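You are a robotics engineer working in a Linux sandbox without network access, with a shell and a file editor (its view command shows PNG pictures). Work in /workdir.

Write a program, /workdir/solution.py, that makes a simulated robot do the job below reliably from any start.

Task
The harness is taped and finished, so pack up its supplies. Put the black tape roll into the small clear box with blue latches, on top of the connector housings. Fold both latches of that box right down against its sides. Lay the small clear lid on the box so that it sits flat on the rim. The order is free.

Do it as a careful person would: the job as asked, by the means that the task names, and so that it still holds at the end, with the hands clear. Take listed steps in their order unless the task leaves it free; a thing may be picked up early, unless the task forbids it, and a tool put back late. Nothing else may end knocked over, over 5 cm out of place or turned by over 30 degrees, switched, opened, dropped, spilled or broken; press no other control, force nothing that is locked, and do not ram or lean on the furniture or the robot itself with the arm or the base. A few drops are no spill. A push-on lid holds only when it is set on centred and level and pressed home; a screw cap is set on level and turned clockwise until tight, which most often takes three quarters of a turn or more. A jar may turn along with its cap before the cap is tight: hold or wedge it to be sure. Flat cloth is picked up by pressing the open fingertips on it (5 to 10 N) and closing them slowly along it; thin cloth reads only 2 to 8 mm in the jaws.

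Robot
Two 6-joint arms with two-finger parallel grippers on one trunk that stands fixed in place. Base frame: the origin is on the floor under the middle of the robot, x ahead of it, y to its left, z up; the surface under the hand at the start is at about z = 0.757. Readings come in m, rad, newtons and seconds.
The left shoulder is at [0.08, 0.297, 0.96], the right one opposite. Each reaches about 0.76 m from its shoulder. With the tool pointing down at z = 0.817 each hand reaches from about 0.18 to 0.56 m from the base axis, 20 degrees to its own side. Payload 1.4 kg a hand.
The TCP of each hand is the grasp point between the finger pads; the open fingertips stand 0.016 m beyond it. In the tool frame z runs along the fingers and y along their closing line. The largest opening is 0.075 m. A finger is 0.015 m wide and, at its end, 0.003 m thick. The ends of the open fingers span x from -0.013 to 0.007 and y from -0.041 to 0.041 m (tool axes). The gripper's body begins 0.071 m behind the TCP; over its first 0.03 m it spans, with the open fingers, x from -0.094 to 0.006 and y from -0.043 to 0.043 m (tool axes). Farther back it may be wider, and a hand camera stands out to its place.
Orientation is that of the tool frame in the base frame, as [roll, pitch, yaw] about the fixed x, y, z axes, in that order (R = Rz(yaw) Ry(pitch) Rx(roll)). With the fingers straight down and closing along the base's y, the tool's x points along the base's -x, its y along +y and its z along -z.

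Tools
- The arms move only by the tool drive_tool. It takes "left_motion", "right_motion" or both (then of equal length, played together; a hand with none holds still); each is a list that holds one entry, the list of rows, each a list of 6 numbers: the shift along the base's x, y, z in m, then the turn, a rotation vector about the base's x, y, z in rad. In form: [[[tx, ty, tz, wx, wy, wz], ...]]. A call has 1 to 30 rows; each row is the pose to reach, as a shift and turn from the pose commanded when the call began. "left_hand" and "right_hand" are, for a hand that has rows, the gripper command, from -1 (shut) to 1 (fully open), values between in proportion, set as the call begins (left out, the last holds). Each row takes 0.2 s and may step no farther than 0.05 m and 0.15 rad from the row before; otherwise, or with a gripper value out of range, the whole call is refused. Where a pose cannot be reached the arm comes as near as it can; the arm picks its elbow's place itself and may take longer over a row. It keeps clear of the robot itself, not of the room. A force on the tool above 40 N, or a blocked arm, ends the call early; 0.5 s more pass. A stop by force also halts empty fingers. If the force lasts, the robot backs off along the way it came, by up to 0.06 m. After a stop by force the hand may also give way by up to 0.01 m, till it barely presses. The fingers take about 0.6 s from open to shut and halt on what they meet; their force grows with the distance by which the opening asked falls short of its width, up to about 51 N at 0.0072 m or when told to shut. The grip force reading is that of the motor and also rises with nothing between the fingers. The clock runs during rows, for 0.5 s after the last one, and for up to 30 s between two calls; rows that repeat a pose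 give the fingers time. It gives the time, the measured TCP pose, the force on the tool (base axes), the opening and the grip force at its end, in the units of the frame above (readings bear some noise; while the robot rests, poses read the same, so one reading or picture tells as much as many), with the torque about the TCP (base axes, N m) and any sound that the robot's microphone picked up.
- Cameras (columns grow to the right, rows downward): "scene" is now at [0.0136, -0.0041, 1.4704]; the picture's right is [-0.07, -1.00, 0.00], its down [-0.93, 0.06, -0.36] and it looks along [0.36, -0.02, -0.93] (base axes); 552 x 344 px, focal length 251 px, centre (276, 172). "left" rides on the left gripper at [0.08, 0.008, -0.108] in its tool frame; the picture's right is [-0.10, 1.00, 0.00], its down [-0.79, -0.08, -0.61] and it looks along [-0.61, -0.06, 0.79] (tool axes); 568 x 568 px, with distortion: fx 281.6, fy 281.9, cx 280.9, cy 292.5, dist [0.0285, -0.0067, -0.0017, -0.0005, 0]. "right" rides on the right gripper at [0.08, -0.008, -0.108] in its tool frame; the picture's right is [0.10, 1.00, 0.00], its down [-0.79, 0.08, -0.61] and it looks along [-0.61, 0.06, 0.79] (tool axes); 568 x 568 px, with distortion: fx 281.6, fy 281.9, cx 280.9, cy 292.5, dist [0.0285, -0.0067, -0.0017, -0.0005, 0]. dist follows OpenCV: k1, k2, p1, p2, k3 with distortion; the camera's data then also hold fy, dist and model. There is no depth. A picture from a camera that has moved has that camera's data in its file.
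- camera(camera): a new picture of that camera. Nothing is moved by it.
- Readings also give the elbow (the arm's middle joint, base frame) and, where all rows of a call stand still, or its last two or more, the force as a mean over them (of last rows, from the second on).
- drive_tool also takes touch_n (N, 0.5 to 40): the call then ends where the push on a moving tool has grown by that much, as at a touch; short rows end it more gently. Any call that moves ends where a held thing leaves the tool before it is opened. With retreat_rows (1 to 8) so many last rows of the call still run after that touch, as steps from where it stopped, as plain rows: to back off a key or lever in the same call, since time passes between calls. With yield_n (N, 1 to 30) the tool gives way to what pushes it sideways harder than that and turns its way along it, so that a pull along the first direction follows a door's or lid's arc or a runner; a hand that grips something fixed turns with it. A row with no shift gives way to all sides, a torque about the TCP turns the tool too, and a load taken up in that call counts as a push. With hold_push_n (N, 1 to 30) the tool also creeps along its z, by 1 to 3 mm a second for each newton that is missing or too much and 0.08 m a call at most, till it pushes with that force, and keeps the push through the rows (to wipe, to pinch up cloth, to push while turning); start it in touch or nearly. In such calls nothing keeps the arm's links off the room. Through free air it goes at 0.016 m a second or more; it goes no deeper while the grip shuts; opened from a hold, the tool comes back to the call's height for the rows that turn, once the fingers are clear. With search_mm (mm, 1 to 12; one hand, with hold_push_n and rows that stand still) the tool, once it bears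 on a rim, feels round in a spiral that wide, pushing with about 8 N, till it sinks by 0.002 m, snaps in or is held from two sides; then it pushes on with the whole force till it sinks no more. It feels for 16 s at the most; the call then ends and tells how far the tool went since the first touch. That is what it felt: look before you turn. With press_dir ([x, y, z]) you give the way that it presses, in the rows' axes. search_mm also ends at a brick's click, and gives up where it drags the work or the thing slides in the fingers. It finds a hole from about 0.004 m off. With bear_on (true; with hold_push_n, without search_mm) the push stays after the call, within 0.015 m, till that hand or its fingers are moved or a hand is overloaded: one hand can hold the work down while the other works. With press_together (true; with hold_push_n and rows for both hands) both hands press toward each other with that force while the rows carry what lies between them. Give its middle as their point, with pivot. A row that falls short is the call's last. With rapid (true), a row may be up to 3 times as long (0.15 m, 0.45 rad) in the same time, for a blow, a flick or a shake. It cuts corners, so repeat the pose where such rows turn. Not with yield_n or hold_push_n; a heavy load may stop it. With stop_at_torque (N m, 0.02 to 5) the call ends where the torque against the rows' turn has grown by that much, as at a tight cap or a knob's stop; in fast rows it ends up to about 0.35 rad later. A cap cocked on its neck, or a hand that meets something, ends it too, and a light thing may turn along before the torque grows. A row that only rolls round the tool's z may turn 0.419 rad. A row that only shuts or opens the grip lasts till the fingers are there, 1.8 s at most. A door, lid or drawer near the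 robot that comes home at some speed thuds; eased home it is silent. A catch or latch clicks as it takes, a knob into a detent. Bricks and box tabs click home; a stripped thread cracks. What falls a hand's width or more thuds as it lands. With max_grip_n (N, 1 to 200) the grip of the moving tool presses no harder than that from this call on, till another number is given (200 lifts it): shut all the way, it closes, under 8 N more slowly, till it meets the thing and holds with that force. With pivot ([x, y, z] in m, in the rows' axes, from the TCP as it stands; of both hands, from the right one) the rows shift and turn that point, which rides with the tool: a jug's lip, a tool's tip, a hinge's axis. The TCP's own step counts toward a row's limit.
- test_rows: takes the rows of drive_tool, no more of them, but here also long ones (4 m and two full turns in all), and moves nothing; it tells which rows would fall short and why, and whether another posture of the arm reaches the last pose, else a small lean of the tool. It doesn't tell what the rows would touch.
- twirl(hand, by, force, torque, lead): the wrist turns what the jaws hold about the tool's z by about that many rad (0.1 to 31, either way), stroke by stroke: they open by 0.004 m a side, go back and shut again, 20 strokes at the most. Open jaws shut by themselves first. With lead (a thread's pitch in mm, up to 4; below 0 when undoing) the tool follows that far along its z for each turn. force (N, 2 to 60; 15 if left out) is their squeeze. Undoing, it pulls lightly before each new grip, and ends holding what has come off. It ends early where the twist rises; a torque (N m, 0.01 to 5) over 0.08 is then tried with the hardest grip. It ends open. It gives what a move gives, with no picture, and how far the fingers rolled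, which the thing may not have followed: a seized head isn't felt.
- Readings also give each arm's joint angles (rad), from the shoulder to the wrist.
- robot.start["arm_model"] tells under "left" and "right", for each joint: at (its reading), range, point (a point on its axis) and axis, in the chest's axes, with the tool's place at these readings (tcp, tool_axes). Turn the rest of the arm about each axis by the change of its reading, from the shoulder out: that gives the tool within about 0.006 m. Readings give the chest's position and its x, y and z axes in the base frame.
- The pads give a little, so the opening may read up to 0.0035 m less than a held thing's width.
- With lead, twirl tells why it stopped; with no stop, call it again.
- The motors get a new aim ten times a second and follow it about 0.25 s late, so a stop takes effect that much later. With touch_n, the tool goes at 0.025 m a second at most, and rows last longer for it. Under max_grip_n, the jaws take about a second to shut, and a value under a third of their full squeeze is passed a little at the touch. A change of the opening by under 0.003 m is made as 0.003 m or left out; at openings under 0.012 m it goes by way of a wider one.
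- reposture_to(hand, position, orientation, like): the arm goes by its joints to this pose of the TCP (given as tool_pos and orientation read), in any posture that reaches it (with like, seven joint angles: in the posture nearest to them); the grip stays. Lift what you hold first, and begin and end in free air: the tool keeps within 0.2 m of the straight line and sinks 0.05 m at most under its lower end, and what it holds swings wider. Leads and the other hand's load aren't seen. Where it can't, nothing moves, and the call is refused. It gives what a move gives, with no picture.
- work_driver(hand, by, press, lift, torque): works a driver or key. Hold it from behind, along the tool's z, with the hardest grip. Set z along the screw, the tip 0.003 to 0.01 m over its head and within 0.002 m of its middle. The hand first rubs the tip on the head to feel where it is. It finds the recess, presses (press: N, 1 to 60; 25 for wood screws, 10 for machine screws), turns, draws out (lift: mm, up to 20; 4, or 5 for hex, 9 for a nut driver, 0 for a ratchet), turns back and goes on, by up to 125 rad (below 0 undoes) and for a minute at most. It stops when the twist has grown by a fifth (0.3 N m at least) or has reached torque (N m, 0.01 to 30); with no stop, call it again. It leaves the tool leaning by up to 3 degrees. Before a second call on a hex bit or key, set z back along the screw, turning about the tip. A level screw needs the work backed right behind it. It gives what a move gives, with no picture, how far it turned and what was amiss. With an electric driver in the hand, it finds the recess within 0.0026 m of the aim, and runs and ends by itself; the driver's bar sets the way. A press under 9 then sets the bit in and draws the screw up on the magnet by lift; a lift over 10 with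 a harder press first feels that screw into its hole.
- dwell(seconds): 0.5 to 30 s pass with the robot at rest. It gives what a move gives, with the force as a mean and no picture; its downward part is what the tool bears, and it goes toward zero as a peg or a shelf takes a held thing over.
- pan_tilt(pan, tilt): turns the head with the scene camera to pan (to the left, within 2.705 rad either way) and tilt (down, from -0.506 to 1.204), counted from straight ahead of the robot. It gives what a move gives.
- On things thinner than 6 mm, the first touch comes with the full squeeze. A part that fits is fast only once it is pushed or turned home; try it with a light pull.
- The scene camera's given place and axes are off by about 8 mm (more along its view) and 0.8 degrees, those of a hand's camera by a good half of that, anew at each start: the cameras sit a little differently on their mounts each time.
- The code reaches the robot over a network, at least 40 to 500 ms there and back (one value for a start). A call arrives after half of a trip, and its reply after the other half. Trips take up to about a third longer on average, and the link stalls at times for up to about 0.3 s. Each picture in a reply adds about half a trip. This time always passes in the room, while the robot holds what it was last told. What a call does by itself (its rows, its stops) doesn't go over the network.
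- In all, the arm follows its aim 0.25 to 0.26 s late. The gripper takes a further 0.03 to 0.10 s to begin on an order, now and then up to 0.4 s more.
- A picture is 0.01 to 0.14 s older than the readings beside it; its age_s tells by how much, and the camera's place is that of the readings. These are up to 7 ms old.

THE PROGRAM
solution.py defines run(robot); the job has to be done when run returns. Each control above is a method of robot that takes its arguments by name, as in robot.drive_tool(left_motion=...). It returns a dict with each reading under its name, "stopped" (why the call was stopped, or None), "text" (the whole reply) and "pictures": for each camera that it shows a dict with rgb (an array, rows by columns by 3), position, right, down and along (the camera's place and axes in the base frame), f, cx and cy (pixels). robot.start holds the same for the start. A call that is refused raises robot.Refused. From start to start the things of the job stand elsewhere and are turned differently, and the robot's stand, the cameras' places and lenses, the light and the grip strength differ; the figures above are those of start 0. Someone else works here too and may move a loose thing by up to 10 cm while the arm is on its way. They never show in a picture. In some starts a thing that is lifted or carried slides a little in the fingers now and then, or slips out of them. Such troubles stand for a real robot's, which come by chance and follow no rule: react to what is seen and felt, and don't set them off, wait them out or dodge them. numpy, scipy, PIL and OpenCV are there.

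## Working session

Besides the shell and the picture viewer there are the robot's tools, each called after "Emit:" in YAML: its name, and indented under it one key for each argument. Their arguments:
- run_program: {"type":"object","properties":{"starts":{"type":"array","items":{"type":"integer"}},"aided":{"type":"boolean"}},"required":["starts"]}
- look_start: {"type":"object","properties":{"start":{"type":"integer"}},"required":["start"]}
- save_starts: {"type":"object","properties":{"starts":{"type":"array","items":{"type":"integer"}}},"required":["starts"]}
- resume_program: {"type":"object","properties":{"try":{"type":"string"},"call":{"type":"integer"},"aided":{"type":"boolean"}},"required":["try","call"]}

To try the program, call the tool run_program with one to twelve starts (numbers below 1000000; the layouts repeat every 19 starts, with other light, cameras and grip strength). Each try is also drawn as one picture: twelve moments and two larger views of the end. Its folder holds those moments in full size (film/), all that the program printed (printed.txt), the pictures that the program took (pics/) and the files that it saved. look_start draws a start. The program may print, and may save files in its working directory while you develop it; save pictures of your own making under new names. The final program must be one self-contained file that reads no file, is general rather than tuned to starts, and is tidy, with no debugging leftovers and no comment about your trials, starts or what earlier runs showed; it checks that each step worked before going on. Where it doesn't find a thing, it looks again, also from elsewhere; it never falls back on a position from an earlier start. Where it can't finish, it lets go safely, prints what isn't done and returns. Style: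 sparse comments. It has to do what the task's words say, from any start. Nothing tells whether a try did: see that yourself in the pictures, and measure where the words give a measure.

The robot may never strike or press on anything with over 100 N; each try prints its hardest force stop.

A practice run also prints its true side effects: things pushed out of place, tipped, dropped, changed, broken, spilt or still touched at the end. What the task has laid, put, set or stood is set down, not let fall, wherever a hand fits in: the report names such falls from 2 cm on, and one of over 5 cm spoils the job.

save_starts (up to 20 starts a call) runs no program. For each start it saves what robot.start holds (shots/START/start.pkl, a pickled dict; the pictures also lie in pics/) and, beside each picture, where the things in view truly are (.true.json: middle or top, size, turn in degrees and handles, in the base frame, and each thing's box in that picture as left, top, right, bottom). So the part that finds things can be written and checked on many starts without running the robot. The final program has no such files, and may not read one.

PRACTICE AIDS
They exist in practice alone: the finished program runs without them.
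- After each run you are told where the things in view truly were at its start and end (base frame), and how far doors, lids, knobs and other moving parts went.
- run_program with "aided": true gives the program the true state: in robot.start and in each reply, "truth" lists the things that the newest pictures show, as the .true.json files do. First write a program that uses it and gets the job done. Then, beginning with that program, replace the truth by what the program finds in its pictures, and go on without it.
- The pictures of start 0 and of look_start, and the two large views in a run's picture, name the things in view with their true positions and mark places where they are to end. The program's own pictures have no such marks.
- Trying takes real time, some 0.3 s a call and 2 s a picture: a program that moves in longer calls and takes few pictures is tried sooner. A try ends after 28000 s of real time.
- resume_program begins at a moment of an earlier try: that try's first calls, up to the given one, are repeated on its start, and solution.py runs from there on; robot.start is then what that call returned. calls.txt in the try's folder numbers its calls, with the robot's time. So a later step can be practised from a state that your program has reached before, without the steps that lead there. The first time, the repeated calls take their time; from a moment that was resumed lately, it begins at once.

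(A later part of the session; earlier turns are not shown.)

```bash
cd /workdir && cp solution.py dev/final_v2.py && cp -r src dev/src_v9 && bash dev/build.sh x12 && cat src/i_plan.py
```

```text
# ---------------------------------------------------------------- choosing poses

LEANS = np.radians(np.arange(-30, 71, 10))
Way = collections.namedtuple("Way", "cost arm poses width q balls aimed")


def shortfall(value, enough):
    return np.clip(1 - value / enough, 0, None) ** 2


def viewpoints(arm, targets, count, blocks, rng, steep):
    """A route of postures, as unlike each other as may be, from which the hand's camera sees the targets in turn."""
    poses = []
    for target in itertools.islice(itertools.cycle(targets), 900):
        facing = heading(target - arm.chain.points[0])
        R = tool(facing + rng.uniform(-0.4, 0.4), rng.uniform(-0.2 - 0.35 * steep, 0.6), rng.uniform(-1.3, 1.3))
        sight = unit(R @ [rng.uniform(-0.6, -0.3) + 0.15 * steep, rng.uniform(-0.25, 0.25), 1])
        eye = R @ [0.08, 0, -0.108]
        poses.append((target + sight * (rng.uniform(0.14, 0.22) + eye[2]) / min(sight[2], -0.1) - eye, R, -sight[2]))
    p, R, steepness = map(np.array, zip(*poses))
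    q = arm.chain.reading(p, R)
    index = np.flatnonzero((arm.chain.room(q) > 0.1) & (p[:, 0] > 0.22) & (arm.side * p[:, 1] > -0.2))
    index = index[arm.clearance(q[index], blocks) > 0.04]
    if len(index) < 2 * count:
        return []
    scaled, worth = q[index] / q[index].std(0) ** 0.7, steepness[index] ** (6 * steep)
    chosen = [np.argmax(worth * (index % len(targets) == 0))]
    while len(chosen) < count:
        novelty = worth * np.linalg.norm(scaled[:, None] - scaled[chosen], axis=2).min(1)
        chosen.append((novelty * np.where((index - len(chosen)) % len(targets), 0.01, 1)).argmax())
    left, route = list(q[index[chosen]]), [arm.q]
    while left:
        route.append(left.pop(np.abs(left - route[-1]).max(1).argmin()))
    return route[1:]


def ways(arm, drafts, width, blocks, touched=(), force=np.zeros(3)):
    """Of the drafts (cost, poses), those that the arm can follow, best first. The fingers may meet what is touched."""
    p, R = (np.array([[pose[i] for pose in poses] for _, poses in drafts]) for i in (0, 1))
    q = arm.chain.reading(p, R)
    aimed = arm.chain.strained(q, force)
    room = np.minimum(arm.chain.room(q), arm.chain.room(aimed) + 0.02).min(1)
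    index = np.flatnonzero(room > 0.03)
    balls, aimed = (arm_balls(arm.chain, angles[index], width) for angles in (q, aimed))
    fingers = block_gap(some(balls, slice(FINGERS)), blocks).min(1)
    rest = np.minimum(block_gap(some(balls, slice(FINGERS, -UPPER_ARM)), [*blocks, *touched]), own_gap(balls)).min(1)
    cost = shortfall(room[index], 0.2) + 2 * shortfall(fingers, 0.01) + 3 * shortfall(rest, 0.03)
    cost += sum(0.6 * shortfall(np.linalg.norm(q[index, 0] - posture, axis=-1), 0.6) for posture in arm.shunned)
    found = [Way(cost[j] + drafts[i][0], arm, drafts[i][1], width, q[i], (balls[0][j], balls[1]), aimed[0][j])
             for j, i in enumerate(index) if fingers[j] > 0.003 and rest[j] > 0.008]
    return ranked(found)


def ranked(found):
    return sorted(found, key=lambda way: way.cost)


def pinch(tip, out, tilt, flip, lean):
    """Pose with the jaws across a wall, the hand tilted outward and leant along it, its lowest corner at tip."""
    along = np.cross(Z, out)
    turn = rot(tilt * along)
    R = turn @ tool(heading(along * flip), lean)
    return tip + 0.007 * abs(np.sin(lean)) * turn[:, 2] - R @ TIP, R


def split(box, others, *touched):
    blocks = box.blocks()
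    return [b for k, b in enumerate(blocks) if k not in touched] + others, [blocks[k] for k in touched]


def following(pose, old, new):
    """A pose at a box, carried along to the box's new place."""
    return turned(shifted(pose, new.centre - old.centre), new.centre, wrap(new.yaw - old.yaw, np.pi) * Z)


# ---------------------------------------------------------------- poses for the box and its latches

HOLD_DOWN, SWEEP_RADIUS, SWEEP_END, BITE_DEPTH = 12, 0.019, 2.6, 0.024
TILTED, SWEPT, FOLDED = 0.75, 1.95, 2.75  # folds from which a latch counts as past each stage


def wall_pinches(box, k, offsets):
    middle, axes, half = box.wall(k)
    for flip, lean, (cost, offset) in itertools.product((1, -1), LEANS, offsets):
        tip = middle + (half[2] - 0.02) * axes[:, 2] + offset
        grasp = pinch(tip, level(box.yaw + k * np.pi / 2), BOX_DRAFT, flip, lean)
        yield cost + 0.3 * lean ** 2, [shifted(grasp, 0.035 * axes[:, 2]), grasp]


def holding_ways(arm, box, others, side):
    """Ways to hold the box down by a short wall, far from one latch."""
    offsets = [(15 * (0.034 - away), -away * box.out(side)) for away in (-0.012, 0, 0.012, 0.024, 0.034)]
    return ranked(way for k in (1, 3) for way in
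                  ways(arm, list(wall_pinches(box, k, offsets)), 0.024, *split(box, others, k), -HOLD_DOWN * Z))


def moving_ways(arm, box, others, goal):
    """Ways to slide the box by a short wall to where the goal box stands."""
    found = []
    for k in (1, 3):
        drafts = [(cost, poses + [following(pose, box, goal) for pose in poses[::-1]])
                  for cost, poses in wall_pinches(box, k, [(15 * abs(d), d * box.out(0)) for d in (-0.015, 0, 0.015)])]
        found += [way for way in ways(arm, drafts, 0.024, others)
                  if block_gap(way.balls, split(box, [], k)[0])[:2].min() > 0.006]
    return ranked(found)


def tilting_ways(arm, box, others, side):
    """Ways to pinch a latch that is still up and turn it outward about its hinge."""
    out, hinge, folded = box.out(side), box.hinge(side), max(box.folded[side], 0)
    along = np.cross(Z, out)
    drafts = []
    for flip, lean, shift, last in itertools.product((1, -1), LEANS, (-0.025, 0, 0.025), (0.9, 1.05, 1.2)):
        grasp = pinch(hinge + shift * along - 0.003 * out + 0.008 * Z, out, 0, flip, lean)
        poses = [turned(grasp, hinge, angle * along) for angle in np.linspace(folded, last, 4)]
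        poses = [shifted(poses[0], 0.03 * rot(folded * along)[:, 2]), *poses,
                 shifted(poses[-1], 0.028 * rot(last * along)[:, 2])]
        drafts.append((0.3 * lean ** 2 + 10 * abs(shift) + 3 * (1.2 - last), poses))
    return ways(arm, drafts, 0.026, *split(box, others, 2 * side, 4 + side))


def spoke(out, angle):
    """Direction from a hinge, at an angle outward from upright."""
    return np.sin(angle) * out + np.cos(angle) * Z


def sweeping_ways(arm, box, others, side):
    """Ways to push a latch that stands out round its hinge with the shut fingers."""
    out, hinge, folded = box.out(side), box.hinge(side), box.folded[side]
    along = np.cross(Z, out)
    drafts = []
    for flip, lean, shift, tilt in itertools.product((1, -1), LEANS, (-0.025, 0, 0.025), (0.3, 0.5, 0.7, 0.9)):
        hub = pinch(hinge + shift * along - 0.003 * spoke(out, tilt + np.pi / 2), out, tilt, flip, lean)
        poses = [shifted(hub, SWEEP_RADIUS * spoke(out, angle)) for angle in (folded - 0.75, 1.9, SWEEP_END)]
        poses = [shifted(poses[0], 0.02 * spoke(out, tilt)), *poses, shifted(poses[-1], 0.03 * spoke(out, tilt))]
        drafts.append((0.5 * lean ** 2 + 10 * abs(shift) + 2 * abs(tilt - 0.7), poses))
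    return ways(arm, drafts, 0.0, *split(box, others, 2 * side, 4 + side), -14 * Z)


def squeezing_ways(arm, box, others, side):
    """Ways to squeeze a latch against its wall. Its lip does not slide on the pads, so the hand rolls along with it."""
    out, hinge = box.out(side), box.hinge(side)
    drafts = []
    for flip, lean, shift, tilt in itertools.product((1, -1), LEANS, (-0.025, 0, 0.025), (0.1, 0.2, 0.3)):
        inside = hinge + shift * np.cross(Z, out) - 0.0115 * out - BITE_DEPTH * Z
        bite = pinch(inside + 0.017 * spoke(out, np.pi / 2 - tilt), out, -tilt, flip, lean)
        rolled = pinch(inside + 0.009 * out, out, 0.07, flip, lean)
        poses = [shifted(bite, 0.042 * spoke(out, -tilt)), bite, rolled, shifted(rolled, 0.046 * Z)]
        drafts.append((0.5 * lean ** 2 + 20 * abs(shift) + 3 * (0.3 - tilt), poses))
    return ways(arm, drafts, 0.058, *split(box, others, 2 * side, 4 + side, 6))


def arm_gap(way, standing, aimed):
    """Clearance between a way and the other arm. The robot also keeps the arms' aims apart."""
    centres, radii = way.balls
    pairs = (centres, standing), (centres, aimed), (way.aimed[1:-1], aimed)
    return np.min([gap((mine, radii), (theirs, radii)) for path, theirs in pairs for mine in path], axis=0)


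def paired(arms, work, box, others, side):
    """Cost and ways of working on a latch with one hand while the other holds the box."""
    best = np.inf, None, None
    for worker, holder in (arms, arms[::-1]):
        found = work(worker, box, others, side)[:30]
        holds = holding_ways(holder, box, others, side) if found else []
        if not holds:
            continue
        standing, aimed, costs = map(np.array, zip(*[(way.balls[0][-1], way.aimed[-1], way.cost) for way in holds]))
        for way in found:
            if way.cost + costs[0] > best[0]:
                break
            gaps = arm_gap(way, standing, aimed)
            total = np.where(gaps > 0.012, way.cost + costs + 3 * shortfall(gaps, 0.04), np.inf)
            if total.min() < best[0]:
                best = total.min(), way, holds[total.argmin()]
    return best


def latch_cost(arms, box, others, side):
    """How awkward the rest of the work on a latch is."""
    fold, hanging = box.folded[side], box.with_fold(side, SWEEP_END)
    cost = min([way.cost for arm in arms for way in squeezing_ways(arm, hanging, others, side)], default=np.inf)
    if fold < TILTED and cost < np.inf:
        cost += paired(arms, tilting_ways, box, others, side)[0]
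    if fold < SWEPT and cost < np.inf:
        cost += paired(arms, sweeping_ways, box.with_fold(side, max(fold, 1.0)), others, side)[0]
    return cost


def handiest_turn(arms, box, others, side):
    """The turn of the box, if any, that brings a latch within easy reach."""
    corners = np.array(list(itertools.product((-1, 0, 1), (-1, 0, 1), [1]))) * np.r_[BOX_HALF, 0.016]
    best = latch_cost(arms, box, others, side), 0.0
    for turn in np.outer((0.25, 0.4, 0.55, 0.75, 1.0, 1.3), (1, -1)).ravel():
        swept = np.concatenate([box.centre + corners @ rot((box.yaw + t) * Z).T for t in np.linspace(0, turn, 6)[1:]])
        cost = 2 + 3 * abs(turn) + 3 * (min(distance(swept).min() for distance in others) < 0.003)
        if cost < best[0]:
            cost += latch_cost(arms, Box(box.centre, box.yaw + turn, box.scale, box.folded), others, side)
            best = min(best, (cost, turn), key=lambda option: option[0])
    return best[1]


# ---------------------------------------------------------------- poses for the tape and the lid

def tape_taking_ways(arm, tape, blocks):
    """Ways to take the roll across its width or, where there is no room for that, by its wall."""
    wall, found = tape.scale * (TAPE_RADIUS + CORE_RADIUS) / 2 - 0.002, []
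    for cost, offset, depth, width in ((0, 0, 0.013, WIDEST), (1.5, wall, 0.01, 0.042), (1.5, -wall, 0.01, 0.042)):
        drafts = []
        for yaw, lean in itertools.product(np.arange(32) * np.pi / 16, LEANS):
            out = level(yaw - np.pi / 2)
            tip = tape.top + offset * out - depth * Z + depth / 2 * np.tan(lean - 0.35) * level(yaw)
            grasp = pinch(tip, out, 0, 1, lean)
            drafts.append((cost + 0.5 * (lean - 0.15) ** 2, [shifted(grasp, 0.03 * Z), grasp]))
        found += ways(arm, drafts, width, blocks)
    return ranked(found)


def tape_putting_ways(arm, tape, grasp, width, box, others):
    drafts = []
    for k, reach in (0, 0), (0, 0.009), (1, 0.018), (2, 0.009), (3, 0.018):
        goal = box.centre + reach * level(box.yaw + k * np.pi / 2) + (HOUSINGS + TAPE_HEIGHT * tape.scale) * Z
        for turn in np.arange(-12, 12) * np.pi / 12:
            pose = turned(shifted(grasp, goal - tape.top), goal, turn * Z)
            drafts.append((0.05 * abs(turn) + 0.4 * (reach > 0), [shifted(pose, BOX_HEIGHT * Z), pose]))
    return ways(arm, drafts, width, box.blocks()[:-1] + others)


def lid_taking_ways(arm, lid, blocks):
    """Ways to pinch the raised edge of the lid."""
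    drafts, up = [], lid.axes[:, 2]
    for k, flip, lean, shift in itertools.product(range(4), (1, -1), LEANS, (-0.02, 0, 0.02)):
        out = level(k * np.pi / 2)
        tip = (LID_HALF[k % 2] - LID_RIB / 2) * out + shift * np.cross(Z, out) + LID_HEIGHT / 2 * Z
        p, R = pinch(tip, out, 0, flip, lean)
        grasp = lid.centre + lid.axes @ p, lid.axes @ R
        drafts.append((0.4 * (k % 2) + 25 * abs(shift) + 0.5 * (lean - 0.15) ** 2, [shifted(grasp, 0.03 * up), grasp]))
    return ways(arm, drafts, 0.026, blocks, [lid.obstacle()])


def lid_putting_ways(arm, lid, grasp, width, box, others):
    drafts = []
    for yaw in (box.yaw, box.yaw + np.pi):
        pose = turned(shifted(grasp, box.rim() - lid.centre), box.rim(), rotvec(rot(yaw * Z) @ lid.axes.T))
        drafts.append((0.1 * apart(grasp, pose)[1], [shifted(pose, 0.02 * Z), pose]))
    return ways(arm, drafts, width, others, box.blocks())


def best_taking(takings, putting):
    """The way of taking a thing that goes best with a way of putting it down, or None."""
    least, best = np.inf, None
    for way in ranked(takings)[:150]:
        if way.cost > least:
            break
        cost = way.cost + min((put.cost for put in putting(way)), default=np.inf)
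        if cost < least:
            least, best = cost, way
    return best
```

Emit:
run_program:
  starts: [343,311,312,318,317,365]
  aided: true

```text
start 343: the program ran to its end; ended at 1372 s after 683 calls; force stops 0; side effects: none; picture: runs/066_start343/film.png
truly, at the start (base frame, m): left latch of the small parts box middle [0.555, 0.182, 0.825], turned to 180.0 degrees (shut 0.0, open 180.0); right latch of the small parts box middle [0.436, 0.222, 0.825], turned to 180.0 degrees (shut 0.0, open 180.0); insulating tape middle [0.665, -0.026, 0.77], turned 11.0 degrees; small parts box middle [0.495, 0.202, 0.789], turned 161.0 degrees; small box lid middle [0.339, 0.052, 0.771], turned 57.0 degrees; small box rim top [0.495, 0.202, 0.816], turned 161.0 degrees; connector housing middle [0.481, 0.255, 0.77], turned 90.0 degrees; connector housing middle [0.452, 0.169, 0.77], turned 138.0 degrees; grey lead terminal farther from the olive bench middle [0.57, -0.094, 0.763], turned 170.0 degrees; connector housing middle [0.51, 0.246, 0.77], turned 68.0 degrees; connector housing middle [0.5, 0.217, 0.77], turned -180.0 degrees; connector housing middle [0.49, 0.188, 0.77], turned 161.0 degrees; small plug housing middle [0.676, -0.374, 0.768], turned -135.0 degrees; connector housing middle [0.481, 0.159, 0.77], turned -130.0 degrees; connector housing middle [0.539, 0.236, 0.77], turned 162.0 degrees; connector housing middle [0.529, 0.207, 0.77], turned 50.0 degrees
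truly, at the end (base frame, m): left latch of the small parts box middle [0.559, 0.172, 0.796], turned to -0.0 degrees (shut 0.0, open 180.0); right latch of the small parts box middle [0.436, 0.212, 0.796], turned to -0.0 degrees (shut 0.0, open 180.0); insulating tape middle [0.662, -0.023, 0.77], turned 9.0 degrees; small parts box middle [0.498, 0.192, 0.789], turned 162.0 degrees; small box lid middle [0.339, 0.052, 0.771], turned 57.0 degrees; small box rim top [0.498, 0.192, 0.816], turned 162.0 degrees; small black harness plug middle [0.546, 0.379, 0.764], turned 136.0 degrees; connector housing middle [0.485, 0.246, 0.77], turned 91.0 degrees; connector housing middle [0.475, 0.217, 0.77], turned -101.0 degrees
truly, parts that move: left latch of the small parts box turns from 0 (shut) to 180 (open) degrees: 180 at the start, -0 to 180 on the way, -0 at the end; right latch of the small parts box turns from 0 (shut) to 180 (open) degrees: 180 at the start, -0 to 180 on the way, -0 at the end; tester power switch turns from -22 (shut) to 22 (open) degrees: -22 at the start, -22 to -22 on the way, -22 at the end; test button slides from 0 (shut) to 4 (open) mm: -0 at the start, -0 to -0 on the way, -0 at the end
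['the box is not as it was expected.', 'the box is not as it was expected.', 'the box is not as it was expected.', 'the box is not as it was expected.', 'the box is not as it was expected.', 'the box is not as it was expected.', 'the box is not as it was expected.', 'the box is not as it was expected.', 'the box is not as it was expected.', 'the box has moved.', 'the fingers missed the wall of the box.', 'the lid was not found.', 'the box is not as it was expected.', 'the box is not as it was expected.', 'the box is not as it was expected.', 'the box is not as it was expected.', 'the box is not as it was expected.'] ['the tape is not in the box', 'the lid does not sit on the rim']  lid 108 182 z 10 yaw 75 tilt 0

start 311: the program ran to its end; ended at 609 s after 324 calls; force stops 0; side effects: none; picture: runs/066_start311/film.png
truly, at the start (base frame, m): left latch of the small parts box middle [0.632, -0.07, 0.819], turned to 180.0 degrees (shut 0.0, open 180.0); right latch of the small parts box middle [0.531, 0.005, 0.819], turned to 180.0 degrees (shut 0.0, open 180.0); insulating tape middle [0.591, -0.216, 0.764], turned 13.0 degrees; small parts box middle [0.582, -0.033, 0.783], turned 143.0 degrees; small box lid middle [0.342, -0.174, 0.765], turned 113.0 degrees; small box rim top [0.582, -0.033, 0.81], turned 143.0 degrees; grey lead terminal farther from the olive bench middle [0.516, -0.263, 0.757], turned 160.0 degrees; connector housing middle [0.53, -0.051, 0.764], turned 120.0 degrees; connector housing middle [0.554, -0.069, 0.764], turned -148.0 degrees; connector housing middle [0.548, -0.027, 0.764], turned -108.0 degrees; connector housing middle [0.579, -0.088, 0.764], turned -103.0 degrees; connector housing middle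 [0.572, -0.045, 0.764], turned 143.0 degrees; connector housing middle [0.566, -0.002, 0.764], turned -118.0 degrees; connector housing middle [0.597, -0.063, 0.764], turned -59.0 degrees; connector housing middle [0.585, 0.022, 0.764], turned 71.0 degrees; 6-way harness connector middle [0.588, 0.121, 0.76], turned -140.0 degrees
truly, at the end (base frame, m): left latch of the small parts box middle [0.636, -0.072, 0.79], turned to -0.0 degrees (shut 0.0, open 180.0); right latch of the small parts box middle [0.532, 0.006, 0.79], turned to -0.0 degrees (shut 0.0, open 180.0); insulating tape middle [0.584, -0.035, 0.778], turned 42.0 degrees; small parts box middle [0.584, -0.033, 0.783], turned 143.0 degrees; small box lid middle [0.583, -0.037, 0.82], turned 143.0 degrees; small box rim top [0.584, -0.033, 0.81], turned 143.0 degrees; small plug housing middle [0.576, -0.548, 0.771], turned 105.0 degrees
truly, parts that move: left latch of the small parts box turns from 0 (shut) to 180 (open) degrees: 180 at the start, -0 to 180 on the way, -0 at the end; right latch of the small parts box turns from 0 (shut) to 180 (open) degrees: 180 at the start, -0 to 180 on the way, -0 at the end; tester power switch turns from -22 (shut) to 22 (open) degrees: -22 at the start, -22 to -22 on the way, -22 at the end; test button slides from 0 (shut) to 4 (open) mm: -0 at the start, -0 to -0 on the way, -0 at the end
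[] []  lid -2 4 z 65 yaw 0 tilt 0

start 312: the program ran to its end; ended at 922 s after 486 calls; force stops 0; side effects: none; picture: runs/066_start312/film.png
truly, at the start (base frame, m): left latch of the small parts box middle [0.626, 0.016, 0.815], turned to 180.0 degrees (shut 0.0, open 180.0); right latch of the small parts box middle [0.509, 0.061, 0.815], turned to 180.0 degrees (shut 0.0, open 180.0); insulating tape middle [0.502, -0.226, 0.76], turned 122.0 degrees; small parts box middle [0.567, 0.039, 0.779], turned 159.0 degrees; small box lid middle [0.378, -0.139, 0.761], turned -53.0 degrees; small box rim top [0.567, 0.039, 0.806], turned 159.0 degrees; connector housing middle [0.533, 0.036, 0.76], turned -92.0 degrees; connector housing middle [0.544, 0.064, 0.76], turned -103.0 degrees; connector housing middle [0.522, 0.007, 0.76], turned 136.0 degrees; connector housing middle [0.555, 0.092, 0.76], turned 87.0 degrees; 6-way harness connector middle [0.573, 0.184, 0.756], turned -130.0 degrees; grey lead terminal farther from the olive bench middle [0.57, -0.205, 0.753], turned 170.0 degrees; connector housing middle [0.562, 0.024, 0.76], turned 158.0 degrees; connector housing middle [0.573, 0.053, 0.76], turned 178.0 degrees; connector housing middle [0.551, -0.004, 0.76], turned -132.0 degrees; small black harness plug middle [0.549, 0.267, 0.754], turned 135.0 degrees
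truly, at the end (base frame, m): left latch of the small parts box middle [0.624, 0.013, 0.786], turned to -0.0 degrees (shut 0.0, open 180.0); right latch of the small parts box middle [0.504, 0.062, 0.786], turned to -0.0 degrees (shut 0.0, open 180.0); insulating tape middle [0.56, 0.036, 0.774], turned 135.0 degrees; small parts box middle [0.564, 0.038, 0.779], turned 158.0 degrees; small box lid middle [0.562, 0.037, 0.816], turned -23.0 degrees; small box rim top [0.564, 0.038, 0.806], turned 158.0 degrees
truly, parts that move: left latch of the small parts box turns from 0 (shut) to 180 (open) degrees: 180 at the start, -0 to 180 on the way, -0 at the end; right latch of the small parts box turns from 0 (shut) to 180 (open) degrees: 180 at the start, -0 to 180 on the way, -0 at the end; tester power switch turns from -22 (shut) to 22 (open) degrees: -22 at the start, -22 to -22 on the way, -22 at the end; test button slides from 0 (shut) to 4 (open) mm: -0 at the start, -0 to -0 on the way, -0 at the end
['a latch was not squeezed flat.', 'the tape has moved.'] []  lid 1 2 z 65 yaw -1 tilt 0

start 318: the program ran to its end; ended at 1435 s after 664 calls; force stops 1, the hardest at 40 N; side effects: none; picture: runs/066_start318/film.png
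truly, at the start (base frame, m): left latch of the small parts box middle [0.621, 0.1, 0.828], turned to 180.0 degrees (shut 0.0, open 180.0); right latch of the small parts box middle [0.536, 0.007, 0.828], turned to 180.0 degrees (shut 0.0, open 180.0); insulating tape middle [0.673, -0.061, 0.776], turned 31.0 degrees; small parts box middle [0.578, 0.053, 0.792], turned -132.0 degrees; small box lid middle [0.369, -0.139, 0.775], turned 168.0 degrees; small box rim top [0.578, 0.053, 0.82], turned -132.0 degrees; connector housing middle [0.524, 0.062, 0.774], turned 156.0 degrees; connector housing middle [0.545, 0.084, 0.774], turned 135.0 degrees; connector housing middle [0.547, 0.041, 0.774], turned -34.0 degrees; connector housing middle [0.565, 0.107, 0.774], turned -131.0 degrees; connector housing middle [0.567, 0.064, 0.774], turned -113.0 degrees; connector housing middle [0.588, 0.086, 0.774], turned 116.0 degrees; connector housing middle [0.569, 0.021, 0.774], turned -23.0 degrees; grey lead terminal farther from the olive bench middle [0.582, -0.196, 0.766], turned 167.0 degrees; connector housing middle [0.59, 0.043, 0.774], turned -133.0 degrees; 6-way harness connector middle [0.604, 0.193, 0.77], turned -133.0 degrees
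truly, at the end (base frame, m): left latch of the small parts box middle [0.625, 0.099, 0.799], turned to -0.0 degrees (shut 0.0, open 180.0); right latch of the small parts box middle [0.533, 0.008, 0.799], turned to -0.0 degrees (shut 0.0, open 180.0); insulating tape middle [0.673, -0.061, 0.776], turned 31.0 degrees; small parts box middle [0.579, 0.054, 0.792], turned -135.0 degrees; small box lid middle [0.369, -0.139, 0.775], turned 168.0 degrees; small box rim top [0.579, 0.054, 0.82], turned -135.0 degrees
truly, parts that move: left latch of the small parts box turns from 0 (shut) to 180 (open) degrees: 180 at the start, -0 to 180 on the way, -0 at the end; right latch of the small parts box turns from 0 (shut) to 180 (open) degrees: 180 at the start, -0 to 180 on the way, -0 at the end; tester power switch turns from -22 (shut) to 22 (open) degrees: -22 at the start, -22 to -22 on the way, -22 at the end; test button slides from 0 (shut) to 4 (open) mm: -0 at the start, -0 to -0 on the way, -0 at the end
['the box is not as it was expected.', 'the left arm did not get through: stopped in row 3 (left hand): the fo', 'a latch is out of reach.', 'a latch is out of reach.', 'a latch is out of reach.', 'a latch is out of reach.', 'a latch is out of reach.', 'a latch is out of reach.', 'a latch is out of reach.', 'a latch is out of reach.', 'a latch is out of reach.', 'a latch is out of reach.', 'a latch is out of reach.', 'a latch is out of reach.', 'a latch is out of reach.', 'a latch is out of reach.', 'the right arm did not get through: out of reach.', 'a latch is out of reach.', 'a latch is out of reach.', 'a latch is out of reach.'] ['the latches are not both folded down', 'the tape is not in the box', 'the lid does not sit on the rim']  lid 285 -12 z 10 yaw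 -57 tilt 0

start 317: the program ran to its end; ended at 674 s after 310 calls; force stops 0; side effects: none; picture: runs/066_start317/film.png
truly, at the start (base frame, m): left latch of the small parts box middle [0.524, 0.163, 0.823], turned to 180.0 degrees (shut 0.0, open 180.0); right latch of the small parts box middle [0.476, 0.047, 0.823], turned to 180.0 degrees (shut 0.0, open 180.0); insulating tape middle [0.705, -0.119, 0.769], turned -23.0 degrees; small parts box middle [0.5, 0.105, 0.787], turned -113.0 degrees; small box lid middle [0.46, -0.168, 0.769], turned -164.0 degrees; small box rim top [0.5, 0.105, 0.814], turned -113.0 degrees; connector housing middle [0.446, 0.095, 0.768], turned 175.0 degrees; connector housing middle [0.474, 0.083, 0.768], turned -14.0 degrees; connector housing middle [0.458, 0.123, 0.768], turned 154.0 degrees; connector housing middle [0.502, 0.071, 0.768], turned -4.0 degrees; connector housing middle [0.486, 0.111, 0.768], turned -94.0 degrees; connector housing middle [0.53, 0.059, 0.768], turned -136.0 degrees; connector housing middle [0.47, 0.151, 0.768], turned -112.0 degrees; connector housing middle [0.514, 0.099, 0.768], turned -113.0 degrees; connector housing middle [0.498, 0.139, 0.768], turned 136.0 degrees; connector housing middle [0.542, 0.087, 0.768], turned -44.0 degrees
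truly, at the end (base frame, m): left latch of the small parts box middle [0.523, 0.167, 0.793], turned to -0.0 degrees (shut 0.0, open 180.0); right latch of the small parts box middle [0.469, 0.049, 0.793], turned to -0.0 degrees (shut 0.0, open 180.0); insulating tape middle [0.497, 0.102, 0.782], turned -5.0 degrees; small parts box middle [0.496, 0.108, 0.787], turned -114.0 degrees; small box lid middle [0.493, 0.109, 0.824], turned -115.0 degrees; small box rim top [0.496, 0.108, 0.814], turned -114.0 degrees
truly, parts that move: left latch of the small parts box turns from 0 (shut) to 180 (open) degrees: 180 at the start, -0 to 180 on the way, -0 at the end; right latch of the small parts box turns from 0 (shut) to 180 (open) degrees: 180 at the start, -0 to 180 on the way, -0 at the end; tester power switch turns from -22 (shut) to 22 (open) degrees: -22 at the start, -22 to -22 on the way, -22 at the end; test button slides from 0 (shut) to 4 (open) mm: -0 at the start, -0 to -0 on the way, -0 at the end
[] []  lid 0 -3 z 65 yaw -1 tilt 0

start 365: the program ran to its end; ended at 563 s after 319 calls; force stops 0; side effects: none; picture: runs/066_start365/film.png
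truly, at the start (base frame, m): left latch of the small parts box middle [0.481, 0.146, 0.829], turned to 180.0 degrees (shut 0.0, open 180.0); right latch of the small parts box middle [0.533, 0.031, 0.829], turned to 180.0 degrees (shut 0.0, open 180.0); insulating tape middle [0.54, -0.1, 0.775], turned -14.0 degrees; small parts box middle [0.507, 0.088, 0.793], turned -65.0 degrees; small box lid middle [0.396, -0.247, 0.775], turned 168.0 degrees; small box rim top [0.507, 0.088, 0.82], turned -65.0 degrees; connector housing middle [0.452, 0.097, 0.774], turned -65.0 degrees; connector housing middle [0.48, 0.11, 0.774], turned -177.0 degrees; connector housing middle [0.465, 0.069, 0.774], turned -159.0 degrees; connector housing middle [0.493, 0.082, 0.774], turned -46.0 degrees; connector housing middle [0.508, 0.122, 0.774], turned 93.0 degrees; connector housing middle [0.478, 0.042, 0.774], turned -137.0 degrees; connector housing middle [0.521, 0.095, 0.774], turned -66.0 degrees; connector housing middle [0.506, 0.054, 0.774], turned 33.0 degrees; connector housing middle [0.536, 0.135, 0.774], turned 48.0 degrees; connector housing middle [0.533, 0.067, 0.774], turned 44.0 degrees
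truly, at the end (base frame, m): left latch of the small parts box middle [0.483, 0.147, 0.8], turned to -0.0 degrees (shut 0.0, open 180.0); right latch of the small parts box middle [0.536, 0.028, 0.8], turned to -0.0 degrees (shut 0.0, open 180.0); insulating tape middle [0.507, 0.088, 0.788], turned -38.0 degrees; small parts box middle [0.509, 0.088, 0.793], turned -66.0 degrees; small box lid middle [0.51, 0.088, 0.83], turned 115.0 degrees; small box rim top [0.509, 0.088, 0.82], turned -66.0 degrees
truly, parts that move: left latch of the small parts box turns from 0 (shut) to 180 (open) degrees: 180 at the start, -0 to 180 on the way, -0 at the end; right latch of the small parts box turns from 0 (shut) to 180 (open) degrees: 180 at the start, -0 to 180 on the way, -0 at the end; tester power switch turns from -22 (shut) to 22 (open) degrees: -22 at the start, -22 to -22 on the way, -22 at the end; test button slides from 0 (shut) to 4 (open) mm: -0 at the start, -0 to -0 on the way, -0 at the end
[] []  lid 0 1 z 65 yaw 1 tilt 0
```

```bash
cd /workdir && grep -v SNAPSHOT runs/066_start343/log.txt | cut -c1-250 | head -120
```

```text
obs0 27 err 0 0 0.3 folds 1 -5 true 0 0 agree [0.87 0.8 ] box 495 202 161
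  tape [-2. -1.  7.] 0.19 lid [  1.  -1. -10.] -0.3 0.39 0.79 | true tape -235 160 z 9 yaw 30 tilt 0  lid 99 193 z 10 yaw 76 tilt 0
chk err 0 1 0.6 folds -0 -6 true 0 0 agree [0.93 0.81] box 495 202 161
took l w 2.6; held l w 2.6; chk err 0 1 -1.9 folds -0 -6 true 0 0 agree [0.58 0.73] box 494 203 162
pinched r w 8.7; tilted r w 8.5; chk err -1 2 -1.4 folds 60 -6 true 52 0 agree [0.61 0.72] box 493 203 161
chk err -2 4 -0.6 folds 58 -6 true 52 0 agree [0.79 0.76] box 493 203 161
2 a 57 o 11; 2 a 55 o 12; 5 a 62 o 16; 5 a 67 o 16; 7 a 84 o 22; 7 a 98 o 25; 7 a 105 o 22; 7 a 109 o 20; 10 a 140 o 20; eased 87 1.3; chk err -1 1 -1.9 folds 144 -6 true 143 0 agree [0.93 0.8 ] box 492 203 161
eased 44 1.7; chk err -2 1 0.5 folds 141 -9 true 143 0 agree [0.75 0.94] box 492 202 161
bite     l tip 5 -17 folds [170.   0.] w 18.0 F [ 0. -0.  5.] | box [0.485, 0.205] 162.0 tilt 2
flat     l tip -2 -16 folds [180.   0.] w 12.2 F [ 3. -1.  0.] | box [0.488, 0.204] 162.0 tilt 0
chk err -1 -1 -0.3 folds 178 -12 true 180 0 agree [0.81 0.89] box 488 204 162
chk err -2 -2 -0.5 folds 180 -13 true 180 0 agree [0.91 0.83] box 488 204 162
took l w 2.6; chk err -4 -4 -0.3 folds 180 -14 true 180 0 agree [0.93 0.78] box 491 210 140
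chk err -2 2 0.6 folds 182 -14 true 180 0 agree [0.92 0.73] box 491 210 140
took l w 2.6; held l w 2.6; chk err -3 -1 -0.2 folds 180 -14 true 180 0 agree [0.87 0.47] box 487 207 141
pinched r w 8.4; tilted r w 8.4; chk err 9 -2 -0.7 folds 180 68 true 180 68 agree [0.8  0.65] box 485 207 141
chk err 5 -1 -0.2 folds 178 67 true 180 68 agree [0.95 0.66] box 485 207 141
2 a 56 o 17; 2 a 58 o 18; 5 a 61 o 19; 7 a 69 o 19; 7 a 77 o 20; 7 a 86 o 20; 7 a 94 o 20; 7 a 111 o 22; 7 a 123 o 17; 7 a 136 o 14; 7 a 134 o 13; 10 a 180 o 10; eased 84 2.5; chk err 6 -0 0.3 folds 176 149 true 180 146 agree [0.92 0.89] box 484 207 
eased 36 2.2; chk err -1 -2 0.1 folds 175 150 true 180 146 agree [0.88 0.84] box 484 206 141
bite     l tip 6 -17 folds [180. 162.] w 17.0 F [-2.  1.  2.] | box [0.492, 0.199] 142.0 tilt 0
flat     l tip -2 -15 folds [180. 180.] w 11.7 F [1. 0. 2.] | box [0.487, 0.205] 141.0 tilt 0
chk err 1 -4 -0.3 folds 174 180 true 180 180 agree [0.87 0.8 ] box 487 205 141
obs1 8 err -1 -1 -0.4 folds 180 179 true 180 180 agree [0.93 0.96] box 487 205 141
  tape [-3. -1.  8.] 0.14 lid [  1.  -1. -10.] 0.3 0.46 0.86 | true tape -284 68 z 9 yaw 50 tilt 0  lid 19 212 z 10 yaw -84 tilt 0
chk err -2 -0 0.1 folds 180 178 true 180 180 agree [0.92 0.87] box 487 205 141
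took l w 2.6; chk err -2 -2 -0.4 folds 180 179 true 180 180 agree [0.93 0.93] box 502 200 161
obs2 8 err -1 -1 -0.5 folds 177 180 true 180 180 agree [0.85 0.97] box 502 200 161
  tape [ 4. -0.  7.] 0.28 lid [ -1.   0. -10.] -0.3 0.27 0.32 | true tape -228 161 z 9 yaw 30 tilt 0  lid 106 193 z 10 yaw 76 tilt 0
tape (array([ 4., -0.,  7.]), 0.009) (array([11.,  1.,  9.]), 0.244) tape -228 161 z 9 yaw 30 tilt 0
grasped  r tipz 8.9 tape -224 162 z 9 yaw 27 tilt 0 w 14.8 F [2. 1. 0.] | box [0.502, 0.2] 161.0 tilt 0
chk err -4 -8 2.3 folds 176 180 true 180 180 agree [0.18 0.03] box 502 200 161
Setback: the box is not as it was expected.
obs3 5 err -1 0 -0.0 folds 179 178 true 180 180 agree [0.88 0.88] box 502 200 161
  tape [ 193. -191.  -65.] 0.00 lid [  1.  -4. -10.] 1.4 0.42 0.78 | true tape 7 38 z 83 yaw 86 tilt 2  lid 106 193 z 10 yaw 76 tilt 0
chk err -3 -5 4.4 folds 178 178 true 180 180 agree [0.19 0.05] box 502 200 161
Setback: the box is not as it was expected.
obs4 5 err 2 -9 -5.3 folds 174 170 true 180 180 agree [0.76 0.78] box 502 200 161
  tape [ 191. -194.  -72.] 0.00 lid [  0.  -2. -10.] -0.3 0.34 0.82 | true tape 6 35 z 90 yaw 86 tilt 1  lid 106 193 z 10 yaw 76 tilt 0
chk err 0 -15 -4.7 folds 174 170 true 180 180 agree [0.36 0.25] box 502 200 161
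Setback: the box is not as it was expected.
obs5 5 err 3 -2 -0.8 folds 166 161 true 180 180 agree [0.83 0.87] box 502 200 161
  tape [ 180. -200.  -75.] -0.00 lid [  1.  -3. -10.] -0.3 0.48 0.84 | true tape -2 26 z 93 yaw 72 tilt 1  lid 106 193 z 10 yaw 76 tilt 0
chk err -1 -11 -0.0 folds 166 161 true 180 180 agree [0.21 0.02] box 502 200 161
Setback: the box is not as it was expected.
obs6 5 err -0 -13 0.8 folds 165 158 true 180 180 agree [0.6  0.82] box 502 200 161
  tape [ 192. -196.  -68.] -0.00 lid [  1.  -3. -10.] -0.3 0.39 0.80 | true tape 8 33 z 86 yaw 87 tilt 1  lid 106 193 z 10 yaw 76 tilt 0
chk err -4 -24 0.9 folds 165 158 true 180 180 agree [0.23 0.06] box 502 200 161
Setback: the box is not as it was expected.
obs7 5 err 2 -5 0.7 folds 165 159 true 180 180 agree [0.75 0.89] box 501 198 161
  tape [ 201. -177.  -67.] 0.00 lid [ -1.  -5. -10.] 0.3 0.45 0.79 | true tape 10 52 z 85 yaw 87 tilt 4  lid 106 191 z 10 yaw 76 tilt 0
chk err 3 -8 -0.6 folds 164 161 true 180 180 agree [0.41 0.35] box 501 198 161
Setback: the box is not as it was expected.
obs8 5 err 4 -11 -6.2 folds 160 175 true 180 180 agree [0.7  0.78] box 501 198 161
  tape [ 187. -197.  -59.] 0.00 lid [ -0.  -4. -10.] -0.3 0.52 0.86 | true tape 3 28 z 77 yaw 72 tilt 3  lid 106 191 z 10 yaw 76 tilt 0
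chk err 10 -9 0.3 folds 160 176 true 180 180 agree [0.24 0.51] box 501 198 161
Setback: the box is not as it was expected.
obs9 5 err 6 -7 -2.6 folds 160 169 true 180 180 agree [0.8  0.95] box 501 198 161
  tape [ 178. -196.  -71.] -0.00 lid [  0.  -5. -10.] 0.3 0.49 1.00 | true tape -6 27 z 89 yaw 57 tilt 1  lid 106 191 z 10 yaw 76 tilt 0
chk err 1 -15 -2.5 folds 161 168 true 180 180 agree [0.48 0.23] box 501 198 161
Setback: the box is not as it was expected.
obs10 5 err 3 -5 -0.6 folds 161 167 true 180 180 agree [0.79 0.94] box 501 198 161
  tape [ 187. -191.  -70.] 0.00 lid [  0.  -2. -10.] -1.4 0.43 0.85 | true tape 1 34 z 88 yaw 87 tilt 1  lid 106 191 z 10 yaw 76 tilt 0
chk err 0 -16 1.6 folds 161 167 true 180 180 agree [0.22 0.14] box 501 198 161
Setback: the box is not as it was expected.
obs11 5 err 7 -7 -1.3 folds 116 169 true 180 180 agree [0.82 0.97] box 501 198 161
  tape [ 192. -186.  -72.] 0.00 lid [  1.  -3. -10.] 0.3 0.48 0.92 | true tape 4 41 z 90 yaw 87 tilt 2  lid 106 191 z 10 yaw 76 tilt 0
chk err 4 -8 -0.3 folds 117 168 true 180 180 agree [0.68 0.81] box 501 198 161
took l w 2.6; held l w 2.5; chk err 10 4 2.2 folds 117 168 true 180 180 agree [0.65 0.85] box 498 191 161
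2 a 79 o 24; 5 a 106 o 34; eased 42 1.6; chk err 9 3 2.0 folds 109 167 true 180 180 agree [0.73 0.79] box 498 191 161
eased 87 2.5; chk err 22 -2 1.9 folds 109 167 true 180 180 agree [0.58 0.83] box 498 191 161
Setback: the box has moved.
obs12 5 err 0 -1 0.6 folds 108 170 true 180 180 agree [0.77 0.91] box 498 191 161
  tape [ 190. -120.  -81.] 0.00 lid [  1.  -4. -10.] -0.3 0.43 0.81 | true tape -20 95 z 99 yaw -13 tilt 8  lid 105 183 z 10 yaw 76 tilt 0
chk err 0 -1 -0.9 folds 108 170 true 180 180 agree [0.64 0.83] box 498 191 161
took l w 2.6; held l w 2.6; chk err 3 0 3.2 folds 108 172 true 180 180 agree [0.55 0.8 ] box 497 189 161
2 a 90 o 22; 2 a 92 o 22; 5 a 109 o 28; eased 48 1.3; chk err 3 -2 5.1 folds 108 174 true 180 180 agree [0.6  0.98] box 496 188 161
eased 59 1.5; chk err 3 0 3.0 folds 108 176 true 180 180 agree [1.   0.95] box 496 188 161
took r w 14.5; Setback: the fingers missed the wall of the box.
eased 78 2.0; obs13 5 err 1 0 0.2 folds 109 180 true 180 180 agree [0.76 1.  ] box 499 192 162
  tape [ 169. -116.  -70.] 0.00 lid None | true tape -39 94 z 88 yaw -13 tilt 8  lid 109 183 z 10 yaw 75 tilt 0
Setback: the lid was not found.
obs14 7 err 7 -1 0.8 folds 160 194 true 180 180 agree [0.66 0.99] box 499 192 162
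  tape [ 169. -116.  -70.] 0.00 lid [  2.  -4. -10.] 0.3 0.28 0.80 | true tape -39 94 z 88 yaw -13 tilt 9  lid 109 183 z 10 yaw 75 tilt 0
chk err -0 -6 -0.2 folds 155 190 true 180 180 agree [0.88 0.64] box 499 192 162
bite     l tip -0 -10 folds [180. 180.] w 16.7 F [ 3. -1.  5.] | box [0.499, 0.192] 162.0 tilt 4
flat     l tip -2 -16 folds [180. 180.] w 12.6 F [ 4. -1. -0.] | box [0.498, 0.192] 162.0 tilt 0
chk err -1 -2 -0.0 folds 176 186 true 180 180 agree [0.73 0.84] box 498 192 162
obs15 5 err 0 0 -0.2 folds 175 184 true 180 180 agree [0.96 0.99] box 498 192 162
  tape [ 484.  475. -207.] 0.00 lid [ -2.  -2. -10.] 0.3 0.48 0.82 | true tape 77 753 z 225 yaw -27 tilt 40  lid 108 182 z 10 yaw 75 tilt 0
chk err 4 -7 -1.0 folds 175 183 true 180 180 agree [0.4 0.6] box 498 192 162
Setback: the box is not as it was expected.
obs16 5 err 6 -4 -1.7 folds 168 180 true 180 180 agree [0.77 0.9 ] box 498 192 162
  tape [ 181. -202.  -76.] -0.00 lid [ -1.  -6. -10.] 0.9 0.51 0.95 | true tape -2 15 z 94 yaw 71 tilt 3  lid 108 182 z 10 yaw 75 tilt 0
chk err 2 -8 -0.1 folds 168 179 true 180 180 agree [0.54 0.22] box 498 192 162
Setback: the box is not as it was expected.
obs17 5 err -2 -10 -2.6 folds 170 174 true 180 180 agree [0.76 0.94] box 498 192 162
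  tape [ 188. -184.  -68.] -0.00 lid [ -0.  -3. -10.] -0.3 0.43 0.77 | true tape -1 34 z 86 yaw 86 tilt 3  lid 108 182 z 10 yaw 75 tilt 0
chk err -5 -15 0.0 folds 169 174 true 180 180 agree [0.39 0.46] box 498 192 162
Setback: the box is not as it was expected.
obs18 5 err -5 -10 0.6 folds 169 175 true 180 180 agree [0.62 0.97] box 498 192 162
  tape [ 187. -186.  -68.] 0.00 lid [  1.  -4. -10.] 0.3 0.43 0.76 | true tape -1 32 z 86 yaw 71 tilt 2  lid 108 182 z 10 yaw 75 tilt 0
chk err -8 -17 1.4 folds 169 174 true 180 180 agree [0.34 0.16] box 498 192 162
Setback: the box is not as it was expected.
obs19 5 err -4 -11 0.6 folds 169 173 true 180 180 agree [0.7  0.98] box 498 192 162
  tape [ 194. -177.  -71.] -0.00 lid [  1.  -2. -10.] -0.3 0.46 0.91 | true tape 3 43 z 89 yaw 86 tilt 3  lid 108 182 z 10 yaw 75 tilt 0
chk err -6 -18 0.8 folds 170 174 true 180 180 agree [0.4  0.47] box 498 192 162
Setback: the box is not as it was expected.
```

```bash
cd /workdir && grep -v SNAPSHOT runs/066_start318/log.txt | cut -c1-330 | head -48
```

```text
obs0 27 err 0 0 0.2 folds 1 -1 true 0 0 agree [0.84 0.89] box 578 53 -132
  tape [-1.  0.  7.] 0.18 lid [ 0. -1. -9.] -0.1 0.44 0.88 | true tape 21 147 z 11 yaw -17 tilt 2  lid 283 -27 z 10 yaw -60 tilt 0
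chk err 1 2 -0.9 folds 1 -1 true 0 0 agree [0.96 0.98] box 578 53 -132
took r w 2.5; held r w 2.5; chk err 0 -1 1.2 folds 0 0 true 0 0 agree [0.67 0.77] box 578 55 -133
pinched l w 9.9; tilted l w 8.4; chk err 5 -1 0.7 folds -0 49 true 0 69 agree [0.96 0.38] box 575 55 -132
eased 101 1.6; chk err -0 -1 1.0 folds 0 49 true 0 69 agree [0.95 0.73] box 575 55 -133
took l w 2.5; held l w 2.5; chk err -0 1 -1.2 folds 0 50 true 0 69 agree [0.87 0.6 ] box 576 54 -132
2 a 64 o 12; 2 a 66 o 11; 5 a 67 o 13; 7 a 69 o 14; 10 a 83 o 19; 10 a 88 o 19; 12 a 92 o 20; 15 a 94 o 21; 17 a 103 o 22; 17 a 111 o 19; 17 a 114 o 18; 20 a 116 o 17; 22 a 121 o 18; 25 a 162 o 18; eased 150 2.1; chk err 2 2 -0.2 folds 0 153 true 0 159 agree [0.93 0.98] box 576 53 -132
eased 60 1.9; chk err 1 1 0.8 folds 0 153 true 0 159 agree [0.72 0.57] box 577 52 -132
bite     l tip -1 -11 folds [  0. 169.] w 17.7 F [-2.  1.  4.] | box [0.577, 0.049] -130.0 tilt 4
flat     l tip -3 -13 folds [  0. 180.] w 12.4 F [-0.  0. -0.] | box [0.579, 0.049] -131.0 tilt 0
chk err -6 3 0.7 folds 1 180 true 0 180 agree [0.69 0.77] box 580 49 -131
chk err -0 2 -0.4 folds 1 179 true 0 180 agree [0.96 0.96] box 580 49 -131
took r w 2.5; held r w 2.5; chk err -7 6 -1.5 folds 1 179 true 0 180 agree [0.67 0.28] box 579 50 -132
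Setback: the box is not as it was expected.
eased 98 2.4; obs1 8 err -1 -1 0.1 folds 2 178 true 0 180 agree [0.83 0.91] box 577 49 -133
  tape [1. 0. 6.] 0.19 lid [ 1. -1. -9.] -0.7 0.53 0.72 | true tape 15 145 z 11 yaw -16 tilt 2  lid 279 -24 z 10 yaw -59 tilt 0
chk err -0 1 -0.9 folds 2 179 true 0 180 agree [0.94 0.96] box 577 49 -133
took r w 2.5; held r w 2.5; chk err 1 -2 -1.3 folds 2 179 true 0 180 agree [0.64 0.59] box 575 50 -135
pinched l w 8.7; tilted l w 8.4; chk err 1 -1 0.2 folds 83 179 true 68 180 agree [0.6  0.66] box 575 51 -136
chk err 1 -5 1.0 folds 83 178 true 68 180 agree [0.81 0.93] box 575 51 -136
2 a 66 o 21; 2 a 72 o 20; 5 a 82 o 18; 5 a 84 o 18; 7 a 85 o 19; 10 a 86 o 18; 12 a 88 o 18; 15 a 93 o 18; 17 a 93 o 18; 20 a 108 o 19; 20 a 121 o 15; 20 a 122 o 14; 22 a 126 o 13; 25 a 125 o 13;    STOPPED drive_tool stopped in row 3 (left hand): the force on the tool passed its limit at 40 N (the readings are from after the st
   TEXT 235 stops so far: 1, the hardest at 40 N
   TEXT 235 stopped in row 3 (left hand): the force on the tool passed its limit at 40 N (the readings are from after the stop); the commanded pose is now the measured one
Setback: the left arm did not get through: stopped in row 3 (left hand): the force on the tool passed its limit at 40 N (the readings are from after the stop); the commanded pose is now the measured one.
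   TEXT 236 stops so far: 1, the hardest at 40 N
   TEXT 237 left hand out of reach, approached as far as the arm can: row 1 (row 1: the arm can't take that pose from this posture; short by 0.0 m and 0.07 rad)
   TEXT 237 stops so far: 1, the hardest at 40 N
   TEXT 238 stops so far: 1, the hardest at 40 N
   TEXT 239 stops so far: 1, the hardest at 40 N
   TEXT 240 stops so far: 1, the hardest at 40 N
   TEXT 241 stops so far: 1, the hardest at 40 N
   TEXT 242 stops so far: 1, the hardest at 40 N
eased 100 14.1;    TEXT 243 stops so far: 1, the hardest at 40 N
   TEXT 244 stops so far: 1, the hardest at 40 N
   TEXT 245 stops so far: 1, the hardest at 40 N
   TEXT 246 stops so far: 1, the hardest at 40 N
   TEXT 247 stops so far: 1, the hardest at 40 N
   TEXT 248 stops so far: 1, the hardest at 40 N
   TEXT 249 stops so far: 1, the hardest at 40 N
   TEXT 251 stops so far: 1, the hardest at 40 N
   TEXT 253 stops so far: 1, the hardest at 40 N
   TEXT 254 stops so far: 1, the hardest at 40 N
   TEXT 255 stops so far: 1, the hardest at 40 N
   TEXT 257 stops so far: 1, the hardest at 40 N
   TEXT 259 stops so far: 1, the hardest at 40 N
   TEXT 260 stops so far: 1, the hardest at 40 N
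   TEXT 261 stops so far: 1, the hardest at 40 N
```

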